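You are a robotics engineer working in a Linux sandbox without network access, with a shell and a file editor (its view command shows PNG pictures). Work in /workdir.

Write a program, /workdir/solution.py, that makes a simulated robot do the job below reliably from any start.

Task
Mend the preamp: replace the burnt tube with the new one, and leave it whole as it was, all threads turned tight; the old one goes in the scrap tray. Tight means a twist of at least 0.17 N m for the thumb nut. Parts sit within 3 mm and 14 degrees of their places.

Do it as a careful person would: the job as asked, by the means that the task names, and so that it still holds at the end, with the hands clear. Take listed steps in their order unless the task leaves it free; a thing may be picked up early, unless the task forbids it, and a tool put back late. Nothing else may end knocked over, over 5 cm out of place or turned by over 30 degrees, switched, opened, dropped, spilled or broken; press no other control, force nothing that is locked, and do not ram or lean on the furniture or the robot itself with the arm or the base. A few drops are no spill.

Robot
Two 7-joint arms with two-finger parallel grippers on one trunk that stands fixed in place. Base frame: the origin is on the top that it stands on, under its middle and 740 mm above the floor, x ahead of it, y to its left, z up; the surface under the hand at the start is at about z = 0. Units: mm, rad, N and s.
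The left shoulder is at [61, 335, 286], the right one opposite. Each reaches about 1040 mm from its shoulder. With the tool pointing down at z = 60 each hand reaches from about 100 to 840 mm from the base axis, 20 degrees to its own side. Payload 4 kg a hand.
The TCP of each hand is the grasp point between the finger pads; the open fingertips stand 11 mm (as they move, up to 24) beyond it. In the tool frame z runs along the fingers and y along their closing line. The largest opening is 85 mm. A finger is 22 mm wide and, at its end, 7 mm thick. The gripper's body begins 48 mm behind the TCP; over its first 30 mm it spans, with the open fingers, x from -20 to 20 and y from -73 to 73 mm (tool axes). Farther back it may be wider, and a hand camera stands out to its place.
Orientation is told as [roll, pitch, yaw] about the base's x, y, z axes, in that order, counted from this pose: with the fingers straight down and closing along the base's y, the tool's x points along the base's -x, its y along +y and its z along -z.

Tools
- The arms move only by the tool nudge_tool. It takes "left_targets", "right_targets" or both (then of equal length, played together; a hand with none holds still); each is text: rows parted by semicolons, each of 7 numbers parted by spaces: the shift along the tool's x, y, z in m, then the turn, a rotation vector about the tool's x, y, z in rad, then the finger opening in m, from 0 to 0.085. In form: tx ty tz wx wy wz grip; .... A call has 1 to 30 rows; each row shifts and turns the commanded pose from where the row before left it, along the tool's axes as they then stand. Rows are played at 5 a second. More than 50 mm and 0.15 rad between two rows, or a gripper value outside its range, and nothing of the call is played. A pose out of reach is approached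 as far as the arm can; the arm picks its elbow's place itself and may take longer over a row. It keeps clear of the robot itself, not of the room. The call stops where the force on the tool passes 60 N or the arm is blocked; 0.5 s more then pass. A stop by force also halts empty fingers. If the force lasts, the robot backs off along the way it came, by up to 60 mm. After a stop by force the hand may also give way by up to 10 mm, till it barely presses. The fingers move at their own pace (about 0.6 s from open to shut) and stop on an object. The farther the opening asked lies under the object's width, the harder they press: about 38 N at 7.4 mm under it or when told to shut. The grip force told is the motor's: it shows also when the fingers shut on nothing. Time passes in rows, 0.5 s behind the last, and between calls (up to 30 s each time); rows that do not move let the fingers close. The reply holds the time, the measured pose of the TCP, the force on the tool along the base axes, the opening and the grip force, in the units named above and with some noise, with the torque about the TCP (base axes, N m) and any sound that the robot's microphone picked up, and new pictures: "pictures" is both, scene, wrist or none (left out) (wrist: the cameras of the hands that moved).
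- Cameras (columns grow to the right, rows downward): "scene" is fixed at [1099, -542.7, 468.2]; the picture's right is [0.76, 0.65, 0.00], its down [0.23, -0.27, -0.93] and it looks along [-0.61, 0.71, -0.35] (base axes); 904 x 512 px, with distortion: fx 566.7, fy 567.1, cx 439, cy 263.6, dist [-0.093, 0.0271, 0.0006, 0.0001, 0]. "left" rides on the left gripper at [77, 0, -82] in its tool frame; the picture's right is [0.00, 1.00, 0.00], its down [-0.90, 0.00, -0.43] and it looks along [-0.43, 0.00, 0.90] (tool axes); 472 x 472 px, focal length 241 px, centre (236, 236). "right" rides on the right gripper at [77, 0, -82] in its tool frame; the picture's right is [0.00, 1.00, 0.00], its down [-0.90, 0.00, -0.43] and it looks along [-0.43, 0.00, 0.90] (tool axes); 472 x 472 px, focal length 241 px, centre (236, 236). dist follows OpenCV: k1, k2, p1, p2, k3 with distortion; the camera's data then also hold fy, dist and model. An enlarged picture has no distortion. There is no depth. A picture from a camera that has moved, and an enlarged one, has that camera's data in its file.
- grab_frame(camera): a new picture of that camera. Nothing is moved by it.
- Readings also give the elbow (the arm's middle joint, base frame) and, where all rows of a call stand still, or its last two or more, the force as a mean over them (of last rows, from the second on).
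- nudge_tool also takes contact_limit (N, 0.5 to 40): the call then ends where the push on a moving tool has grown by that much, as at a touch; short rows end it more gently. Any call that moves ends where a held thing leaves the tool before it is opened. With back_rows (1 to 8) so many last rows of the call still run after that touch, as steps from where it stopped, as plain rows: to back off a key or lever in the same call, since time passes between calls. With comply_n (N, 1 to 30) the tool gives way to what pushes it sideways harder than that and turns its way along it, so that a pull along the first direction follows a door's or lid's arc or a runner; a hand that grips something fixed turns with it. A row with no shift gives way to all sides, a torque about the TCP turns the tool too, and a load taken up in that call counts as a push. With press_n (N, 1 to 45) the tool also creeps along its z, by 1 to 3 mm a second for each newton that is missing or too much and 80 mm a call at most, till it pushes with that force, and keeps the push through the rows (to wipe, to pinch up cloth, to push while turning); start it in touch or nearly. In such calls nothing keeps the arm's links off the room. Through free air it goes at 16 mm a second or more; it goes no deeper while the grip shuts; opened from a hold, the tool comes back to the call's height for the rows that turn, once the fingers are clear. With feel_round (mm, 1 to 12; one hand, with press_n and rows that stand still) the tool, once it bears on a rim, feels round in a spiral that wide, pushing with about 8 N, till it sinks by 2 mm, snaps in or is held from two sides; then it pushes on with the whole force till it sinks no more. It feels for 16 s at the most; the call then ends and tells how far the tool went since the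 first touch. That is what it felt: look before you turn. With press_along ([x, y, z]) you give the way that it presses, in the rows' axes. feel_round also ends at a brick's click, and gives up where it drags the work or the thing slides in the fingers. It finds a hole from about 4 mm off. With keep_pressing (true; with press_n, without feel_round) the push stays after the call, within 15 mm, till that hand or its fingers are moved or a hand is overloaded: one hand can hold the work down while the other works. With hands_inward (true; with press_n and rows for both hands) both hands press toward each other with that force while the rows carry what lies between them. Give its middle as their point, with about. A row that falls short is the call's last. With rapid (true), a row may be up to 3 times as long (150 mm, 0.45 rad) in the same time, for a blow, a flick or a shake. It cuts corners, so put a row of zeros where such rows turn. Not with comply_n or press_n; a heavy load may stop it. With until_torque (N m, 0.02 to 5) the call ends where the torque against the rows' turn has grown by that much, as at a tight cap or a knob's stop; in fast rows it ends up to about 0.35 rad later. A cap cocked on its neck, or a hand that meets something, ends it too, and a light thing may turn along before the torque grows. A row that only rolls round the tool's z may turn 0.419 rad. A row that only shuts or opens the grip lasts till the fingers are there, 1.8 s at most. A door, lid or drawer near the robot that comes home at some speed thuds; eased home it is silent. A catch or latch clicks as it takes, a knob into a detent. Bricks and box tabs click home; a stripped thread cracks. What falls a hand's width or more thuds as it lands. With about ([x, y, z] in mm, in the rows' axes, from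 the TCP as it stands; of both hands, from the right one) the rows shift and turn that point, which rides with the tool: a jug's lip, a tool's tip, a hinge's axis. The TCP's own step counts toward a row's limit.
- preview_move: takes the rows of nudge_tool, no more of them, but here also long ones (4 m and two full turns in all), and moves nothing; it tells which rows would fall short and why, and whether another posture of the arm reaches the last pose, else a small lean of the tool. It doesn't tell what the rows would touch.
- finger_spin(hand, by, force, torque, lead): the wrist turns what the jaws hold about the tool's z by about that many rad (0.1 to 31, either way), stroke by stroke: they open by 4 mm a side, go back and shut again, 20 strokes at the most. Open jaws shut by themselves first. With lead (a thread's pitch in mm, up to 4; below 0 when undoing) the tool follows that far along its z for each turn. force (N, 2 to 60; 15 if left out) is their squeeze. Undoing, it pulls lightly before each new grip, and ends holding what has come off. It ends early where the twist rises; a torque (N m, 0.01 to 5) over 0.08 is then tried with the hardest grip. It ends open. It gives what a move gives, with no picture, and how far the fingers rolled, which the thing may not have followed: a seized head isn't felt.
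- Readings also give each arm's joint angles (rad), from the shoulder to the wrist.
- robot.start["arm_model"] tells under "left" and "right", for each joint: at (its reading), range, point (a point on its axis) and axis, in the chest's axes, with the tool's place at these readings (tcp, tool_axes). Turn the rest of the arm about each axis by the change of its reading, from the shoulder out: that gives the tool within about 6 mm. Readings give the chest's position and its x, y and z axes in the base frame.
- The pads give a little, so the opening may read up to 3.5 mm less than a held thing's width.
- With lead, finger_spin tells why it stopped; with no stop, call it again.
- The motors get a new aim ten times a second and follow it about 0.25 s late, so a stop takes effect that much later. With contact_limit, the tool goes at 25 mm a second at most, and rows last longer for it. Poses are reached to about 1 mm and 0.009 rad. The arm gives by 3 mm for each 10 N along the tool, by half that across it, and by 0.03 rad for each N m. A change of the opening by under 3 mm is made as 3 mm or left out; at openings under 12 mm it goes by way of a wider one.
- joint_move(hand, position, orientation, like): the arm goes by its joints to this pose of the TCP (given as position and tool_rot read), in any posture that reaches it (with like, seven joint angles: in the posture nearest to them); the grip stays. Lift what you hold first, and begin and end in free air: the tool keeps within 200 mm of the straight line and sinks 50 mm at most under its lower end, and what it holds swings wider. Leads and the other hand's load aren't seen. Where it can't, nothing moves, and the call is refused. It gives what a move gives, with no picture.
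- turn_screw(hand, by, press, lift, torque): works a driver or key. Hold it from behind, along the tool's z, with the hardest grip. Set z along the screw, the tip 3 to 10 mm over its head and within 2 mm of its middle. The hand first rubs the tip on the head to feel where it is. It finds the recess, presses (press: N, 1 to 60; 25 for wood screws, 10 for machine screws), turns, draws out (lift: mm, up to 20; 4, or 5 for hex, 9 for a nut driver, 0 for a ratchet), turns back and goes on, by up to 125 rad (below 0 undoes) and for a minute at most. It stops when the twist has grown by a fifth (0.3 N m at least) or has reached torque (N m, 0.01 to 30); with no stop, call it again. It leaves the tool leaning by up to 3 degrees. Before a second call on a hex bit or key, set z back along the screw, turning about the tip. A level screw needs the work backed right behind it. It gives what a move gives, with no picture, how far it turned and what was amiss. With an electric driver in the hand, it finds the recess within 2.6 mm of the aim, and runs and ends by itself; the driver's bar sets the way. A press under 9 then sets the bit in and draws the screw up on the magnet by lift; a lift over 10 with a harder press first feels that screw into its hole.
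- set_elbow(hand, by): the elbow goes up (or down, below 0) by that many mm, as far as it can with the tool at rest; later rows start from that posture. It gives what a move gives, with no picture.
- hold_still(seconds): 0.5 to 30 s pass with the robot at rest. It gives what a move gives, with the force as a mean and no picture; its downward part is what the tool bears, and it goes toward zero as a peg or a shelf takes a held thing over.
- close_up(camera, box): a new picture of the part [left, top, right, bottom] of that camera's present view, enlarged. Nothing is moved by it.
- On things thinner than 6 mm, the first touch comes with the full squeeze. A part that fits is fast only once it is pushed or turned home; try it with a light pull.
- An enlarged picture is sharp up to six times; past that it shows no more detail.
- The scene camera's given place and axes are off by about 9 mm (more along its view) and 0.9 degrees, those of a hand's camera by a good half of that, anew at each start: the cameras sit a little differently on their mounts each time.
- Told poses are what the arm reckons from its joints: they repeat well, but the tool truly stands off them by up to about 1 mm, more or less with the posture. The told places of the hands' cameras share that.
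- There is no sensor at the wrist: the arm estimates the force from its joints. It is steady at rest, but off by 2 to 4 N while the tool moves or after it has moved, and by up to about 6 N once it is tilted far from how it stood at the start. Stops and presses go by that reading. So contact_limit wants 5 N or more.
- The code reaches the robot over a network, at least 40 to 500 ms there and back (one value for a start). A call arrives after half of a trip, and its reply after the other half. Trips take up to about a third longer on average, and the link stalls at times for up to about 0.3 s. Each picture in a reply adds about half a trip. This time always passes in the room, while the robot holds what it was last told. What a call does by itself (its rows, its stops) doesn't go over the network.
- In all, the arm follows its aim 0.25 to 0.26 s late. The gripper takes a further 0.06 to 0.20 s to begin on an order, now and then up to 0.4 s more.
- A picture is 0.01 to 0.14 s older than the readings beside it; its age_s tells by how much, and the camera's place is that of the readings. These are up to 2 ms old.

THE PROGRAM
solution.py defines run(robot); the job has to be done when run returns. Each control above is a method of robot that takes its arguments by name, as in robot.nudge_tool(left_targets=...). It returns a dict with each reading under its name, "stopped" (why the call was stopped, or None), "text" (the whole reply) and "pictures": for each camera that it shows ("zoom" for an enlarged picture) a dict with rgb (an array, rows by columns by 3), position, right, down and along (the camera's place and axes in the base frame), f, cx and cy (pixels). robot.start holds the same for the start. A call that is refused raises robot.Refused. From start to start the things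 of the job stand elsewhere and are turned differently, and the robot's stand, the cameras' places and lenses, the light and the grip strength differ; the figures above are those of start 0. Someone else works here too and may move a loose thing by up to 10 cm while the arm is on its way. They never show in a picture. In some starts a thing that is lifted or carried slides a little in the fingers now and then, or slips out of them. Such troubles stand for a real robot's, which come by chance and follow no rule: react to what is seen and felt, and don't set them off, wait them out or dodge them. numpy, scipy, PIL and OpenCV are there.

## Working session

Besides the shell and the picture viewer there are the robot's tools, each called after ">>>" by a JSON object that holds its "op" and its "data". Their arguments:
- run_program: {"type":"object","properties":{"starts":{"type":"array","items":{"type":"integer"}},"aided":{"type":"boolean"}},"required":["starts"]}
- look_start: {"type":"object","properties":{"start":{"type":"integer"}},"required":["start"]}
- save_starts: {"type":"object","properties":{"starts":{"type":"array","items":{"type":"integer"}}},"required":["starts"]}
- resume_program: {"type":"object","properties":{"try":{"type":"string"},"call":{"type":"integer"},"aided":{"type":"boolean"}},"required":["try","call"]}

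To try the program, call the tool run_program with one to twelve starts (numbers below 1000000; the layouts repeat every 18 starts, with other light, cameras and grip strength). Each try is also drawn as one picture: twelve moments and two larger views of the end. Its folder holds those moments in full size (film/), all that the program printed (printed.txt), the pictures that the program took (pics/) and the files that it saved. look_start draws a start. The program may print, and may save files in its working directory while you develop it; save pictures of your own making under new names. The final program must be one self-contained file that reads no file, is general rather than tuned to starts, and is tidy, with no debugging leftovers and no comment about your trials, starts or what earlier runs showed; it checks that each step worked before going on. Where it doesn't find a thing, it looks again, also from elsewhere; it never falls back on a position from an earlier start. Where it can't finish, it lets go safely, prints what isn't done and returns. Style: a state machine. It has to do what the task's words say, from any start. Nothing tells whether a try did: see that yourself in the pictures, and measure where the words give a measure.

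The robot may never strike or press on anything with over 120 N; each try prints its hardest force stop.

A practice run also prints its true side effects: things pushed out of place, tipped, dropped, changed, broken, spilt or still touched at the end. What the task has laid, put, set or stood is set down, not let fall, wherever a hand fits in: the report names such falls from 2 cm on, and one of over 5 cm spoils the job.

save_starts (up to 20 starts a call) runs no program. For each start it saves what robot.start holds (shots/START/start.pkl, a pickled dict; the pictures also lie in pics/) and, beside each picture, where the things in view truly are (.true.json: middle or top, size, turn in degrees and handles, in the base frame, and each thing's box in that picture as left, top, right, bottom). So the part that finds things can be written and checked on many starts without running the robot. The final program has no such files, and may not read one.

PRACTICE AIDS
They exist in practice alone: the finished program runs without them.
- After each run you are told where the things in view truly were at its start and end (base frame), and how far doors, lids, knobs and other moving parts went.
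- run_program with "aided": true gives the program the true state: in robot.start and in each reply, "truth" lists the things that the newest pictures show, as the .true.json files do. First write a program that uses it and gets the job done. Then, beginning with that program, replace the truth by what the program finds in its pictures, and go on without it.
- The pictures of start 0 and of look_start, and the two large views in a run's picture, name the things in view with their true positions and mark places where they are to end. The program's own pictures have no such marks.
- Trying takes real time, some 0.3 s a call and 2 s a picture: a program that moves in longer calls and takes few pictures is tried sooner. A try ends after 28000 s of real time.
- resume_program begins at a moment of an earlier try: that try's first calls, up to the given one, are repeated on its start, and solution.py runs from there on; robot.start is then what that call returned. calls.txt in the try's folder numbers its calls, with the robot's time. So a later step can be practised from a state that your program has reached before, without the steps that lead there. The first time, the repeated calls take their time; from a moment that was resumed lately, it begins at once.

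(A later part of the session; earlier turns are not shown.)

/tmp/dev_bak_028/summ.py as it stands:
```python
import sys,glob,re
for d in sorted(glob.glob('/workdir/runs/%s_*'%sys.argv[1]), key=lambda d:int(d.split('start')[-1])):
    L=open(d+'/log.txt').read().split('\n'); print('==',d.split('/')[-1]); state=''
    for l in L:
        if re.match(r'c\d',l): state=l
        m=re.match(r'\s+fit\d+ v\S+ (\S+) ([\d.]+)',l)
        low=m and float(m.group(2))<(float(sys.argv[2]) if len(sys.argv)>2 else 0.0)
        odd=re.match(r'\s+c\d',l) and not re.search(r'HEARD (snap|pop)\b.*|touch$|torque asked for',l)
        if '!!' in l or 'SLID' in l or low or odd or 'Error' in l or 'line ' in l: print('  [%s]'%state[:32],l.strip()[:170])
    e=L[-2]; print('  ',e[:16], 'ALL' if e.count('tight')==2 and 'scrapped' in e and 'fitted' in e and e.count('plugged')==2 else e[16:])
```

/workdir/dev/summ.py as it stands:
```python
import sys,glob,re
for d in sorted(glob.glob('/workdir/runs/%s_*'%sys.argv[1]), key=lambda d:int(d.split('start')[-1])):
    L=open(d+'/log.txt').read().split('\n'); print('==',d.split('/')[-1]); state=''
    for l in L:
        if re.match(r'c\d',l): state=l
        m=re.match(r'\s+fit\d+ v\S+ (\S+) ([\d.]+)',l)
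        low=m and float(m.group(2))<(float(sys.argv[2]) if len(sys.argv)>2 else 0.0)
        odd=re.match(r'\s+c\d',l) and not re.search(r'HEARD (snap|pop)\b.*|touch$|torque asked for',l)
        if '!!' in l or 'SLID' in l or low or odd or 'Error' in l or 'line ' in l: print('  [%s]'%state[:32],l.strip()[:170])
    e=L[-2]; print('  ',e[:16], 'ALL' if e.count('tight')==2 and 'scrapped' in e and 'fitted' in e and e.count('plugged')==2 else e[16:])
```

>>> {"op": "run_program", "data": {"starts": [1,2,3,11,9,10,16,13]}}

```text
start 1: the program ran to its end; ended at 1060 s after 329 calls; force stops 0; side effects: none; picture: runs/029_start1/film.png
truly, at the start (base frame, mm): tube cage middle [555.0, 60.0, 106.0], turned 90.0 degrees; tube middle [555.0, 35.0, 96.0], turned 90.0 degrees; tube middle [599.0, -233.0, 19.0], turned -156.0 degrees; thumb nut middle [555.0, -34.0, 73.0], turned 90.0 degrees; thumb nut middle [555.0, 154.0, 73.0], turned 90.0 degrees; burnt tube middle [555.0, 85.0, 96.0], turned 90.0 degrees; scrap tray top [560.0, 275.0, 13.0], turned 90.0 degrees; preamp leaflet middle [250.0, 70.0, 133.0], turned 90.0 degrees; tube preamp middle [527.0, 60.0, 61.0], turned 90.0 degrees; brown work board middle [560.0, 70.0, 13.0], turned 90.0 degrees
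truly, at the end (base frame, mm): tube cage middle [556.0, 61.0, 106.0], turned 89.0 degrees; tube middle [556.0, 36.0, 96.0], turned 90.0 degrees; tube middle [556.0, 86.0, 96.0], turned 89.0 degrees; thumb nut middle [556.0, -33.0, 73.0], turned -46.0 degrees; thumb nut middle [557.0, 155.0, 73.0], turned -51.0 degrees; burnt tube middle [563.0, 278.0, 28.0], turned -91.0 degrees; scrap tray top [560.0, 275.0, 13.0], turned 90.0 degrees; teal band shirt middle [351.0, 631.0, 35.0], its own corners (two of the hem, then the upper outer ends) [[291.0, 607.0, 1.0], [341.0, 654.0, 1.0], [457.0, 621.0, 1.0], [375.0, 592.0, 1.0]], the middle of its top edge [367.0, 610.0, 77.0], 17% lying open; scrap tray middle [560.0, 275.0, 20.0], turned 90.0 degrees
The preamp is mended.

start 2: the program ran to its end; ended at 1028 s after 359 calls; force stops 0; side effects: none; picture: runs/029_start2/film.png
truly, at the start (base frame, mm): tube cage middle [555.0, 10.0, 106.0], turned 90.0 degrees; tube middle [555.0, -15.0, 96.0], turned 90.0 degrees; tube middle [522.0, -169.0, 24.0], turned -12.0 degrees; thumb nut middle [555.0, -84.0, 73.0], turned 90.0 degrees; thumb nut middle [555.0, 104.0, 73.0], turned 90.0 degrees; burnt tube middle [555.0, 35.0, 96.0], turned 90.0 degrees; scrap tray top [560.0, 225.0, 13.0], turned 90.0 degrees; tube preamp middle [527.0, 10.0, 61.0], turned 90.0 degrees; preamp leaflet middle [250.0, 20.0, 133.0], turned 90.0 degrees; scrap tray middle [560.0, 225.0, 20.0], turned 90.0 degrees; brown work board middle [560.0, 20.0, 13.0], turned 90.0 degrees
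truly, at the end (base frame, mm): tube cage middle [556.0, 12.0, 106.0], turned 91.0 degrees; tube middle [555.0, -14.0, 96.0], turned 90.0 degrees; tube middle [555.0, 36.0, 96.0], turned 92.0 degrees; thumb nut middle [556.0, -83.0, 73.0], turned 26.0 degrees; thumb nut middle [555.0, 105.0, 73.0], turned 16.0 degrees; burnt tube middle [560.0, 227.0, 28.0], turned -93.0 degrees; scrap tray top [560.0, 225.0, 13.0], turned 90.0 degrees; teal band shirt middle [351.0, 581.0, 35.0], its own corners (two of the hem, then the upper outer ends) [[291.0, 557.0, 1.0], [341.0, 604.0, 1.0], [457.0, 571.0, 1.0], [375.0, 542.0, 1.0]], the middle of its top edge [367.0, 560.0, 77.0], 17% lying open; scrap tray middle [560.0, 225.0, 20.0], turned 90.0 degrees
The preamp is mended.

start 3: the program ran to its end; ended at 1013 s after 326 calls; force stops 0; side effects: none; picture: runs/029_start3/film.png
truly, at the start (base frame, mm): tube cage middle [555.0, 10.0, 106.0], turned 90.0 degrees; tube middle [555.0, -15.0, 96.0], turned 90.0 degrees; tube middle [463.0, -213.0, 24.0], turned -141.0 degrees; thumb nut middle [555.0, -84.0, 73.0], turned 90.0 degrees; thumb nut middle [555.0, 104.0, 73.0], turned 90.0 degrees; burnt tube middle [555.0, 35.0, 96.0], turned 90.0 degrees; scrap tray top [560.0, 225.0, 13.0], turned 90.0 degrees; tube preamp middle [527.0, 10.0, 61.0], turned 90.0 degrees; preamp leaflet middle [250.0, 20.0, 133.0], turned 90.0 degrees; brown work board middle [560.0, 20.0, 13.0], turned 90.0 degrees
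truly, at the end (base frame, mm): tube cage middle [556.0, 11.0, 106.0], turned 90.0 degrees; tube middle [556.0, -15.0, 96.0], turned 90.0 degrees; tube middle [556.0, 35.0, 96.0], turned 90.0 degrees; thumb nut middle [556.0, -84.0, 73.0], turned -9.0 degrees; thumb nut middle [556.0, 104.0, 73.0], turned -109.0 degrees; burnt tube middle [564.0, 226.0, 28.0], turned -92.0 degrees; scrap tray top [560.0, 225.0, 13.0], turned 90.0 degrees; teal band shirt middle [351.0, 581.0, 35.0], its own corners (two of the hem, then the upper outer ends) [[291.0, 557.0, 1.0], [342.0, 604.0, 1.0], [457.0, 570.0, 1.0], [376.0, 542.0, 1.0]], the middle of its top edge [367.0, 560.0, 77.0], 17% lying open; scrap tray middle [560.0, 225.0, 20.0], turned 90.0 degrees
The preamp is mended.

start 11: the program ran to its end; ended at 598 s after 213 calls; force stops 0; side effects: none; picture: runs/029_start11/film.png
truly, at the start (base frame, mm): tube cage middle [456.0, 46.0, 106.0], turned 135.0 degrees; tube middle [474.0, 28.0, 96.0], turned 135.0 degrees; tube middle [643.0, -178.0, 15.0], turned -122.0 degrees; thumb nut middle [523.0, -21.0, 73.0], turned 135.0 degrees; thumb nut middle [390.0, 112.0, 73.0], turned 135.0 degrees; burnt tube middle [438.0, 64.0, 96.0], turned 135.0 degrees; scrap tray top [308.0, 202.0, 13.0], turned 135.0 degrees; preamp leaflet middle [234.0, -162.0, 133.0], turned 135.0 degrees; tube preamp middle [436.0, 26.0, 61.0], turned 135.0 degrees; scrap tray middle [308.0, 202.0, 20.0], turned 135.0 degrees; brown work board middle [453.0, 57.0, 13.0], turned 135.0 degrees
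truly, at the end (base frame, mm): tube cage middle [533.0, 126.0, 52.0], turned 136.0 degrees; tube middle [474.0, 29.0, 96.0], turned 135.0 degrees; tube middle [603.0, -89.0, 54.0], turned -63.0 degrees; thumb nut middle [559.0, -7.0, 71.0], turned 2.0 degrees; thumb nut middle [403.0, 149.0, 71.0], turned -39.0 degrees; burnt tube middle [307.0, 203.0, 28.0], turned -42.0 degrees; scrap tray top [308.0, 202.0, 13.0], turned 135.0 degrees
take_new_tube: the new tube's key stripe is not seen
take_new_tube: the new tube's key stripe is not seen
take_new_tube: the new tube's key stripe is not seen
Not done: the new tube is standing, not plugged; the cage is parked, not fitted; the right thumb nut is parked, not tight; the left thumb nut is parked, not tight.

start 9: the program ran to its end; ended at 1290 s after 370 calls; force stops 0; side effects: none; picture: runs/029_start9/film.png
truly, at the start (base frame, mm): tube cage middle [505.0, 10.0, 106.0], turned 90.0 degrees; tube middle [505.0, -15.0, 96.0], turned 90.0 degrees; tube middle [434.0, -194.0, 24.0], turned -93.0 degrees; thumb nut middle [505.0, -84.0, 73.0], turned 90.0 degrees; thumb nut middle [505.0, 104.0, 73.0], turned 90.0 degrees; burnt tube middle [505.0, 35.0, 96.0], turned 90.0 degrees; scrap tray top [510.0, 225.0, 13.0], turned 90.0 degrees; scrap tray middle [510.0, 225.0, 20.0], turned 90.0 degrees; tube preamp middle [477.0, 10.0, 61.0], turned 90.0 degrees; preamp leaflet middle [200.0, 20.0, 133.0], turned 90.0 degrees; brown work board middle [510.0, 20.0, 13.0], turned 90.0 degrees
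truly, at the end (base frame, mm): tube cage middle [508.0, 15.0, 106.0], turned 89.0 degrees; tube middle [507.0, -11.0, 96.0], turned 89.0 degrees; tube middle [508.0, 39.0, 96.0], turned 89.0 degrees; thumb nut middle [506.0, -80.0, 73.0], turned 107.0 degrees; thumb nut middle [509.0, 108.0, 73.0], turned -128.0 degrees; burnt tube middle [506.0, 226.0, 28.0], turned -86.0 degrees; scrap tray top [509.0, 226.0, 13.0], turned 90.0 degrees; teal band shirt middle [301.0, 581.0, 35.0], its own corners (two of the hem, then the upper outer ends) [[241.0, 557.0, 1.0], [291.0, 604.0, 1.0], [407.0, 571.0, 1.0], [325.0, 542.0, 1.0]], the middle of its top edge [317.0, 560.0, 77.0], 17% lying open; scrap tray middle [509.0, 226.0, 20.0], turned 90.0 degrees
The preamp is mended.

start 10: the program ran to its end; ended at 1052 s after 340 calls; force stops 0; side effects: none; picture: runs/029_start10/film.png
truly, at the start (base frame, mm): tube cage middle [456.0, 46.0, 106.0], turned 135.0 degrees; tube middle [474.0, 28.0, 96.0], turned 135.0 degrees; tube middle [683.0, -129.0, 19.0], turned 12.0 degrees; thumb nut middle [523.0, -21.0, 73.0], turned 135.0 degrees; thumb nut middle [390.0, 112.0, 73.0], turned 135.0 degrees; burnt tube middle [438.0, 64.0, 96.0], turned 135.0 degrees; scrap tray top [308.0, 202.0, 13.0], turned 135.0 degrees; preamp leaflet middle [234.0, -162.0, 133.0], turned 135.0 degrees; tube preamp middle [436.0, 26.0, 61.0], turned 135.0 degrees; scrap tray middle [308.0, 202.0, 20.0], turned 135.0 degrees; brown work board middle [453.0, 57.0, 13.0], turned 135.0 degrees
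truly, at the end (base frame, mm): tube cage middle [456.0, 47.0, 106.0], turned 135.0 degrees; tube middle [473.0, 29.0, 96.0], turned 135.0 degrees; tube middle [438.0, 65.0, 96.0], turned 137.0 degrees; thumb nut middle [522.0, -19.0, 73.0], turned 64.0 degrees; thumb nut middle [389.0, 114.0, 73.0], turned -6.0 degrees; burnt tube middle [307.0, 202.0, 28.0], turned -42.0 degrees; scrap tray top [307.0, 201.0, 13.0], turned 135.0 degrees
The preamp is mended.

start 16: the program ran to its end; ended at 1068 s after 318 calls; force stops 0; side effects: none; picture: runs/029_start16/film.png
truly, at the start (base frame, mm): tube cage middle [555.0, 10.0, 106.0], turned 90.0 degrees; tube middle [555.0, -15.0, 96.0], turned 90.0 degrees; tube middle [473.0, -225.0, 24.0], turned 49.0 degrees; thumb nut middle [555.0, -84.0, 73.0], turned 90.0 degrees; thumb nut middle [555.0, 104.0, 73.0], turned 90.0 degrees; burnt tube middle [555.0, 35.0, 96.0], turned 90.0 degrees; scrap tray top [552.0, 202.0, 13.0], turned -87.0 degrees; preamp leaflet middle [250.0, 20.0, 133.0], turned 90.0 degrees; tube preamp middle [527.0, 10.0, 61.0], turned 90.0 degrees; scrap tray middle [552.0, 202.0, 20.0], turned -87.0 degrees; brown work board middle [560.0, 20.0, 13.0], turned 90.0 degrees
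truly, at the end (base frame, mm): tube cage middle [556.0, 10.0, 106.0], turned 90.0 degrees; tube middle [556.0, -15.0, 96.0], turned 90.0 degrees; tube middle [556.0, 35.0, 96.0], turned 91.0 degrees; thumb nut middle [556.0, -84.0, 73.0], turned 19.0 degrees; thumb nut middle [557.0, 103.0, 73.0], turned 177.0 degrees; burnt tube middle [550.0, 203.0, 28.0], turned -74.0 degrees; scrap tray top [552.0, 202.0, 13.0], turned -87.0 degrees; teal band shirt middle [351.0, 581.0, 35.0], its own corners (two of the hem, then the upper outer ends) [[291.0, 557.0, 1.0], [341.0, 604.0, 1.0], [457.0, 571.0, 1.0], [375.0, 542.0, 1.0]], the middle of its top edge [367.0, 560.0, 77.0], 17% lying open; scrap tray middle [552.0, 202.0, 20.0], turned -87.0 degrees
The preamp is mended.

start 13: the program ran to its end; ended at 951 s after 320 calls; force stops 0; side effects: none; picture: runs/029_start13/film.png
truly, at the start (base frame, mm): tube cage middle [505.0, 60.0, 106.0], turned 90.0 degrees; tube middle [505.0, 35.0, 96.0], turned 90.0 degrees; tube middle [414.0, -157.0, 24.0], turned -33.0 degrees; thumb nut middle [505.0, -34.0, 73.0], turned 90.0 degrees; thumb nut middle [505.0, 154.0, 73.0], turned 90.0 degrees; burnt tube middle [505.0, 85.0, 96.0], turned 90.0 degrees; scrap tray top [510.0, 275.0, 13.0], turned 90.0 degrees; preamp leaflet middle [200.0, 69.0, 133.0], turned 90.0 degrees; tube preamp middle [477.0, 60.0, 61.0], turned 90.0 degrees; scrap tray middle [510.0, 275.0, 20.0], turned 90.0 degrees; brown work board middle [510.0, 70.0, 13.0], turned 90.0 degrees
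truly, at the end (base frame, mm): tube cage middle [505.0, 62.0, 106.0], turned 90.0 degrees; tube middle [505.0, 36.0, 96.0], turned 90.0 degrees; tube middle [505.0, 86.0, 96.0], turned 89.0 degrees; thumb nut middle [505.0, -33.0, 73.0], turned -118.0 degrees; thumb nut middle [505.0, 155.0, 73.0], turned -46.0 degrees; burnt tube middle [509.0, 275.0, 28.0], turned -86.0 degrees; scrap tray top [510.0, 275.0, 13.0], turned 90.0 degrees; scrap tray middle [510.0, 275.0, 20.0], turned 90.0 degrees; teal band shirt middle [301.0, 631.0, 35.0], its own corners (two of the hem, then the upper outer ends) [[241.0, 607.0, 1.0], [292.0, 654.0, 1.0], [407.0, 620.0, 1.0], [326.0, 592.0, 1.0]], the middle of its top edge [317.0, 610.0, 77.0], 17% lying open
The preamp is mended.
```

```bash
cd /workdir/dev && python3 summ.py 029 0.5 | head -150; wc -l *.py
```

```text
== 029_start1
   end c329 t1059 [ ALL
== 029_start2
  [c178 t510 scrap_old_tube right] fit037 v037 see_load:burnt_tube 0.79 [ 5.9 -0.2 -0.8] [0.3 0.3 0.3] SLID
   end c359 t1028 [ ALL
== 029_start3
   end c326 t1013 [ ALL
== 029_start9
   end c370 t1289 [ ALL
== 029_start10
   end c340 t1052 [ ALL
== 029_start11
  [c177 t511 take_new_tube] !! c188 the new tube's key stripe is not seen
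  [c188 t539 take_new_tube] !! c199 the new tube's key stripe is not seen
  [c199 t565 take_new_tube] !! c210 the new tube's key stripe is not seen
   end c213 t598 [( 'cage', 'parked'), ('new tube', 'standing'), ('good tube', 'plugged'), ('burnt tube', 'scrapped'), ('right thumb nut', 'parked'), ('left thumb nut', 'parked')]
== 029_start13
   end c320 t951 [( ALL
== 029_start16
   end c318 t1068 [ ALL
   242 arm.py
    68 base.py
   274 bench.py
    22 c1.py
    22 c2.py
    33 devrig.py
    21 e1.py
    18 e10.py
    12 e11.py
    16 e12.py
    20 e13.py
    13 e14.py
    23 e15.py
    15 e2.py
    23 e20.py
    23 e21.py
    13 e22.py
    26 e3.py
    20 e4.py
    31 e5.py
    22 e6.py
    20 e7.py
    25 e8.py
    26 e9.py
     4 ed.py
   157 geometry.py
    20 held.py
   108 hooks.py
   597 job.py
    52 lab.py
   153 motion.py
   153 motion_old.py
     1 p0.py
    13 sheet.py
    10 summ.py
     9 t1.py
    15 t10.py
     3 t11.py
    23 t12.py
     6 t2.py
    33 t3.py
    26 t4.py
    22 t5.py
    16 t6.py
     9 t7.py
    13 t8.py
    16 t9.py
   255 things.py
   273 vision.py
  3015 total
```

```bash
cd /workdir/dev && cat geometry.py vision.py
```

```text
import collections
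import functools
import itertools
import math
import re

import cv2
import numpy as np
from scipy.ndimage import map_coordinates
from scipy.spatial.transform import Rotation

UP = np.array([0.0, 0.0, 1.0])
DOWN = np.diag([-1.0, 1.0, -1.0])


def vec(*values):
    return np.array(values, float)


def unit(v):
    return np.asarray(v, float) / np.linalg.norm(v)


def turn(rotvec):
    return Rotation.from_rotvec(rotvec).as_matrix()


def rotvec(matrix):
    return Rotation.from_matrix(matrix).as_rotvec()


def yawed(angle):
    return turn([0.0, 0.0, angle])


def heading(angle):
    return vec(math.cos(angle), math.sin(angle), 0.0)


def bearing(v):
    return math.atan2(v[1], v[0])


def wrap(angle):
    return (angle + math.pi) % (2 * math.pi) - math.pi


def at_height(p, z):
    return vec(p[0], p[1], z)


def axes(x, z):
    """The frame with this z axis whose x axis is nearest to x."""
    z = unit(z)
    x = unit(x - np.dot(x, z) * z)
    return np.column_stack([x, np.cross(z, x), z])


def hand_down(camera_bearing):
    """The tool pointing down, with its camera standing out toward this bearing."""
    return axes(heading(camera_bearing), -UP)


class Frame:
    """A place and three axes."""

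    def __init__(self, p, R):
        self.p, self.R = np.array(p, float), R

    def __call__(self, *point):
        return self.p + self.R @ vec(*point)

    def out(self, points):
        return self.p + np.asarray(points, float) @ self.R.T

    def into(self, points):
        return (np.asarray(points, float) - self.p) @ self.R

    def __matmul__(self, other):
        return Frame(self.out(other.p), self.R @ other.R)

    def inverse(self):
        return Frame(-self.p @ self.R, self.R.T)

    def lifted(self, height):
        return Frame(self.p + height * UP, self.R)

    def moved(self, shift, spin=(0.0, 0.0, 0.0)):
        return Frame(self(*shift), self.R @ turn(spin))

    @property
    def yaw(self):
        return bearing(self.R[:, 0])


def level(x, y, z, yaw):
    return Frame(vec(x, y, z), yawed(yaw))


ORIGIN = level(0, 0, 0, 0)


def near_by(frame, distance, first_bearing=0.0):
    """The frame, and six more shifted level from it in opposite pairs."""
    shifts = [distance * heading(first_bearing + k * math.pi / 3) for k in (0, 3, 1, 4, 2, 5)]
    return [frame] + [Frame(frame.p + shift, frame.R) for shift in shifts]


class Box:
    def __init__(self, frame, low, high):
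        self.frame, self.low, self.high = frame, vec(*low), vec(*high)

    def distance(self, points):
        """Signed distance of points from the box."""
        local = self.frame.into(points)
        gap = np.maximum(self.low - local, local - self.high)
        return np.linalg.norm(np.maximum(gap, 0), axis=-1) + np.minimum(gap.max(axis=-1), 0)

    def points(self, pitch):
        """A lattice of points over the box."""
        spans = [np.linspace(a, b, 2 + int((b - a) / pitch)) for a, b in zip(self.low, self.high)]
        return self.frame.out(np.stack(np.meshgrid(*spans), axis=-1).reshape(-1, 3))

    def hides(self, eye, points, margin=0.0):
        """Which points lie behind the box as seen from the eye."""
        start = self.frame.into(eye)
        ray = self.frame.into(points) - start + 1e-9
        a, b = (self.low - margin - start) / ray, (self.high + margin - start) / ray
        enter, leave = np.minimum(a, b).max(axis=-1), np.maximum(a, b).min(axis=-1)
        return (enter < leave) & (enter < 1) & (leave > 0)


def finger_length(opening):
    """How far the fingertips stand beyond the TCP."""
    return float(np.interp(opening, [0, 25, 50, 70, 85], [24.0, 23.5, 20.5, 16.0, 11.0]))


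def gripper_boxes(tool, opening):
    half, tip = opening / 2, finger_length(opening)
    boxes = [Box(tool, (-38, -45, -300), (38, 45, -75)), Box(tool, (-20, -40, -80), (20, 40, -47))]
    for near, far, width, back, front in ((half, half + 7.5, 11, tip - 38, tip),
                                          (half, half + 13, 8, tip - 38, tip - 9),
                                          (half, half + 22, 14, tip - 55, tip - 30),
                                          (12, 52 + half / 2, 20, -80, tip - 54)):
        boxes += [Box(tool, (-width, near, back), (width, far, front)),
                  Box(tool, (-width, -far, back), (width, -near, front))]
    return boxes


@functools.lru_cache(maxsize=None)
def hand_points(opening):
    """Points all over the gripper, its camera and its fittings, in the tool's frame."""
    body, palm, *fingers = gripper_boxes(ORIGIN, opening)
    fittings = [Box(ORIGIN, (62, -18, -112), (98, 18, -72)), Box(ORIGIN, (-58, -22, -128), (-38, 22, -78)),
                Box(ORIGIN, (38, -35, -180), (85, 35, -145))]
    return np.vstack([box.points(45.0) for box in [body] + fittings] + [box.points(14.0) for box in fingers[:4]]
                     + [box.points(25.0) for box in fingers[4:] + [palm]])


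# ---------------------------------------------------------------- pictures and edge fitting

CAMERA_AT = vec(77.0, 0.0, -82.0)
CAMERA_AXES = axes(vec(0.0, 1.0, 0.0), vec(-0.4305, 0.0, 0.9026))
BRIGHT, DARK, ANY = unit([1, 1, 1]), unit([-1, -1, -1]), np.zeros(3)
RED, COOL = unit([0.85, -0.45, -0.15]), vec(-2.0, 0.0, 2.0)

# Middle and spread of each paint in log brightness, warmth and redness.
PALETTE = {"brown": [(4.65, 0.48, 0.16), (0.45, 0.13, 0.08)],
           "wood": [(5.05, 0.50, -0.11), (0.40, 0.15, 0.08)],
           "cream": [(5.30, 0.12, -0.04), (0.28, 0.11, 0.07)],
           "white": [(5.58, 0.03, -0.02), (0.08, 0.10, 0.07)],
           "grey": [(4.55, 0.08, 0.02), (0.28, 0.14, 0.08)],
           "black": [(3.75, 0.02, 0.02), (0.40, 0.16, 0.10)],
           "red": [(4.85, 0.76, 0.60), (0.45, 0.25, 0.18)],
           "brass": [(5.05, 1.05, -0.42), (0.45, 0.35, 0.20)]}


class View:
    """A hand camera's picture, placed by the tool's pose and the camera's mount."""

    def __init__(self, picture, tool, opening, mount, gain):
        self.image = picture["rgb"].astype(np.float32)
        self.f, self.centre = picture["f"], vec(picture["cx"], picture["cy"]) - 0.5
        self.tool, self.gripper, self.gain, self.blurs = tool, gripper_boxes(tool, opening), gain, {}
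        self.place(mount)

    def place(self, mount):
        self.camera = Frame(self.tool(*(CAMERA_AT + mount[:3])),
                            self.tool.R @ turn(mount[3:]) @ CAMERA_AXES)
        self.eye = self.camera.p

    def project(self, points):
        local = self.camera.into(points)
        return self.centre + self.f * local[..., :2] / np.maximum(local[..., 2:], 1.0)

    def scale(self, point):
        """Pixels for each millimetre at a point."""
        return self.f / max(self.camera.into(point)[2], 1.0)

    def on_level(self, pixel, z):
        ray = self.camera.R @ np.append((pixel - self.centre) / self.f, 1.0)
        return self.eye + ray * (z - self.eye[2]) / ray[2]

    def shows(self, points, boxes=(), margin=1.5):
        pixels = self.project(points)
        seen = ((pixels > 2) & (pixels < vec(*self.image.shape[1::-1]) - 3)).all(axis=-1)
        seen &= self.camera.into(points)[..., 2] > 20
        for box in self.gripper + list(boxes):
            seen &= ~box.hides(self.eye, points, margin)
        return seen

    def blurred(self, sigma):
        sigma = round(sigma, 1)
        if sigma not in self.blurs:
            self.blurs[sigma] = cv2.GaussianBlur(self.image, (0, 0), sigma)
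        return self.blurs[sigma]

    def colours(self, points, sigma=0.7):
        return sample(self.blurred(sigma), self.project(points))


def sample(image, pixels):
    """Interpolated values of an image at an array of (column, row) places."""
    flat = pixels.reshape(-1, 2)
    planes = [map_coordinates(plane, flat.T[::-1], order=1, mode="nearest")
              for plane in np.moveaxis(np.atleast_3d(image), 2, 0)]
    return np.stack(planes, axis=-1).reshape(pixels.shape[:-1] + (-1,))


class Edges:
    """Model edge points, each with its piece of the edge and a direction toward the inner side."""

    def __init__(self, points, along, inward, contrast, seen=True):
        self.points = points
        self.along, self.inward, self.contrast = (np.broadcast_to(a, points.shape)
                                                  for a in (along, inward, contrast))
        self.seen = np.broadcast_to(seen, len(points)).copy()

    @staticmethod
    def joined(*parts):
        return Edges(*(np.concatenate([getattr(part, name) for part in parts])
                       for name in ("points", "along", "inward", "contrast", "seen")))

    def behind(self, view, boxes):
        """Drops the points that these boxes hide."""
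        sight = view.eye - self.points
        lifted = self.points + 3.0 * sight / np.linalg.norm(sight, axis=1, keepdims=True)
        for box in boxes:
            self.seen &= ~box.hides(view.eye, lifted, 0.7)
        return self

    def normals(self, view):
        """Their places in a picture, and the unit normals that point to the inner side there."""
        pixels = view.project(self.points)
        along = view.project(self.points + 0.1 * self.along) - pixels
        normals = along[:, ::-1] * vec(-1, 1) / (np.linalg.norm(along, axis=1, keepdims=True) + 1e-9)
        side = ((view.project(self.points + 0.1 * self.inward) - pixels) * normals).sum(axis=1)
        return pixels, normals * np.where(side < 0, -1, 1)[:, None]


def segment(a, b, inner, contrast, count, seen=True):
    share = (np.arange(count)[:, None] + 1) / (count + 1)
    return Edges(a + share * (b - a), (b - a) / count, unit(inner - (a + b) / 2), contrast, seen)


def ring(frame, radius, height, contrast, count=40):
    """A circle round a frame's z axis."""
    angle = np.arange(count) * 2 * math.pi / count
    radial = np.outer(np.cos(angle), frame.R[:, 0]) + np.outer(np.sin(angle), frame.R[:, 1])
    along = np.cross(frame.R[:, 2], radial) * radius * angle[1]
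    return Edges(frame(0, 0, height) + radius * radial, along, -radial, contrast)


def rim(view, frame, radius, height, end, contrast, count=40):
    """The part of a cylinder's upper (end=1) or lower (-1) rim that lies on its silhouette."""
    edges = ring(frame, radius, height, contrast, count)
    sight = edges.points - view.eye
    wall_seen = (sight * edges.inward).sum(axis=1) > 0
    face_seen = end * (sight @ frame.R[:, 2]) < 0
    edges.seen &= wall_seen != face_seen
    edges.inward = edges.inward - end * frame.R[:, 2]
    return edges


def flanks(view, frame, radius, low, high, contrast, count=8):
    """The two straight sides of a cylinder's silhouette."""
    eye = frame.into(view.eye)
    spread = math.acos(min(radius / math.hypot(*eye[:2]), 1.0))
    parts = []
    for angle in (bearing(eye) - spread, bearing(eye) + spread):
        x, y, _ = radius * heading(angle)
        parts.append(segment(frame(x, y, low), frame(x, y, high), frame(0, 0, (low + high) / 2), contrast, count))
    return Edges.joined(*parts)


def dome(view, frame, radius, height, contrast, count=24):
    """The silhouette of a half ball on a frame's z axis."""
    sight = frame(0, 0, height) - view.eye
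    share = radius ** 2 / (sight @ sight)
    facing = Frame(frame(0, 0, height) - share * sight, axes(frame.R @ vec(0.1, 0.2, 1.0), sight))
    edges = ring(facing, radius * math.sqrt(max(1 - share, 0.01)), 0.0, contrast, count)
    edges.seen &= frame.into(edges.points)[:, 2] > height
    return edges


def rectangle(frame, low, high, height, contrast, pitch=10.0, inset=0.0):
    """A level outline; inset leaves out rounded corners."""
    corners = [frame(x, y, height) for x, y in (low, (high[0], low[1]), high, (low[0], high[1]))]
    parts = []
    for a, b in zip(corners, corners[1:] + corners[:1]):
        cut = inset * unit(b - a)
        count = max(1, round(np.linalg.norm(b - a) / pitch + 0.01))
        parts.append(segment(a + cut, b - cut, np.mean(corners, axis=0), contrast, count))
    return Edges.joined(*parts)


def silhouette(view, box, contrast, pitch=10.0):
    """The edges of a box that part a seen face from an unseen one."""
    eye, corners = box.frame.into(view.eye), (box.low, box.high)
    middle = box.frame.out((box.low + box.high) / 2)
    facing = (eye < box.low, eye > box.high)
    parts = []
    for k, i, j in ((0, 1, 2), (1, 2, 0), (2, 0, 1)):
        for s, t in ((0, 0), (0, 1), (1, 0), (1, 1)):
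            ends = np.array(corners)
            ends[:, i], ends[:, j] = corners[s][i], corners[t][j]
            count = max(1, round((box.high[k] - box.low[k]) / pitch + 0.01))
            parts.append(segment(*box.frame.out(ends), middle, contrast, count, facing[s][i] != facing[t][j]))
    return Edges.joined(*parts)


def edge_offsets(view, edges, reach):
    """For each model point: its pixel, its normal, the way to the best edge on it, and that edge's step."""
    pixels, normals = edges.normals(view)
    reach = max(reach * view.scale(edges.points.mean(axis=0)), 2.0)
    pace = max(reach / 12, 0.35)
    sigma = max(pace, view.f / 1100, 0.6)
    offsets = np.arange(-math.ceil(reach / pace) - 2, math.ceil(reach / pace) + 3) * pace
    lines = pixels[:, None] + offsets[:, None] * normals[:, None]
    image, aside = view.blurred(sigma), 2 * sigma * normals[:, None, ::-1] * vec(-1, 1)
    profile = sum(sample(image, lines + k * aside) for k in (-1, 0, 1)) / 3
    slope = np.gradient(profile, axis=1) / pace * 2.5 * math.hypot(sigma, 0.8)
    step = np.where(edges.contrast.any(axis=1)[:, None], (slope * edges.contrast[:, None]).sum(axis=2),
                    np.linalg.norm(slope, axis=2))
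    peak = (step[:, 1:-1] >= step[:, :-2]) & (step[:, 1:-1] > step[:, 2:])
    merit = peak * np.sqrt(np.clip(step[:, 1:-1], 0, None)) * np.exp(-(offsets[1:-1] / reach) ** 2)
    best, rows = merit.argmax(axis=1) + 1, np.arange(len(pixels))
    before, top, after = (step[rows, best + k] for k in (-1, 0, 1))
    fine = np.clip(0.5 * (after - before) / np.maximum(2 * top - before - after, 1e-6), -0.5, 0.5)
    seen = edges.seen & view.shows(edges.points)
    return pixels, normals, offsets[best] + fine * pace, top * (merit.max(axis=1) > 0), seen, reach


def fit(views, outline, guess, spread, reaches, least_step=10.0):
    """Draws a model's outline onto the pictures' edges; gives its parameters and the share that fits."""
    guess, spread = np.array(guess, float), np.array(spread, float)
    state, share = np.zeros(len(guess)), 0.0
    for reach in reaches:
        slopes, misses, weights, bands = [], [], [], []
        for view in views:
            edges = outline(guess + state * spread, view)
            pixels, normals, miss, step, seen, band = edge_offsets(view, edges, reach)
            columns = [((view.project(outline(guess + (state + nudge) * spread, view).points) - pixels)
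                        * normals).sum(axis=1) / 1e-3 for nudge in np.eye(len(guess)) * 1e-3]
            slopes.append(np.column_stack(columns)[seen])
            misses.append(miss[seen])
            weights.append(np.clip(step[seen] / least_step - 0.5, 0, 1))
            bands.append(np.full(seen.sum(), band))
        slopes, misses, weights, bands = map(np.concatenate, (slopes, misses, weights, bands))
        if len(misses) < 12:
            return guess, 0.0
        change = np.zeros(len(guess))
        for width in (1.0, 0.6, 0.4, 0.3, 0.3):
            left = misses - slopes @ change
            trust = weights / (1 + (left / (width * bands)) ** 2) ** 2 / (0.5 * bands) ** 2
            change = np.linalg.solve(slopes.T @ (trust[:, None] * slopes) + np.eye(len(guess)),
                                     slopes.T @ (trust * misses) - state)
        state += change
        share = float(np.mean(weights * (abs(misses - slopes @ change) < 0.5 * bands)))
    return guess + state * spread, share


def support(view, edges, reach, least_step=10.0):
    """How many pixels of an outline the picture bears out, less a share of those it does not."""
    pixels, _, miss, step, seen, band = edge_offsets(view, edges, reach)
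    lengths = np.linalg.norm(view.project(edges.points + edges.along) - pixels, axis=1)
    borne = np.clip(step / least_step / 2, 0, 1) * (abs(miss) < 0.5 * band)
    return float((lengths * (borne - 0.35))[seen].sum())


def paints(colours):
    """How likely each colour is each paint of the palette, along a new last axis."""
    red, green, blue = np.moveaxis(np.log(colours + 15), -1, 0)
    shade = np.stack([(red + green + blue) / 3, red - blue, red - 2 * green + blue], axis=-1)
    centres, spreads = np.moveaxis(np.array(list(PALETTE.values())), 1, 0)
    odds = np.exp(-0.5 * (((shade[..., None, :] - centres) / spreads) ** 2).sum(axis=-1)) + 1e-5
    return odds / odds.sum(axis=-1, keepdims=True)


def likeness(chances, names):
    """From -1 to 1: whether these are the named paints, or with "not" in front any others."""
    names = names.split()
    value = 2 * chances[..., [name in names for name in PALETTE]].sum(axis=-1) - 1
    return -value if names[0] == "not" else value


def search(views, patches, middle, radius, pitch, yaws, boxes=(), count=3):
    """Level frames near a place at which a pattern of painted patches best matches, best first."""
    inner = math.ceil(radius / pitch)
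    margin = math.ceil(max(np.hypot(*points.T[:2]).max() for points, _ in patches) / pitch) + 1
    span = np.arange(-inner - margin, inner + margin + 1) * pitch
    grid = np.stack(np.meshgrid(middle[0] + span, middle[1] + span, [0.0], indexing="ij"), axis=-1)[:, :, 0]
    size, scores = 2 * inner + 1, np.zeros((len(yaws), 2 * inner + 1, 2 * inner + 1))
    for points, names in patches:
        plane, total, number = grid + points[0, 2] * UP, 0.0, 0
        for view in views:
            blur = max(0.5, 0.35 * pitch * view.scale(at_height(middle, points[0, 2])))
            seen = view.shows(plane, boxes)
            total, number = total + seen * likeness(paints(view.gain * view.colours(plane, blur)), names), number + seen
        match = total / np.maximum(number, 1) / len(points) / len(patches)
        for score, yaw in zip(scores, yaws):
            for i, j, _ in np.round(points @ yawed(yaw).T / pitch).astype(int) + margin:
                score += match[i:i + size, j:j + size]
    found = []
    for _ in range(count):
        k, i, j = np.unravel_index(scores.argmax(), scores.shape)
        found.append((level(*grid[i + margin, j + margin], yaws[k]), float(scores[k, i, j])))
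        near = margin // 2 + 1
        scores[:, max(i - near, 0):i + near + 1, max(j - near, 0):j + near + 1] = -1
    return found
```

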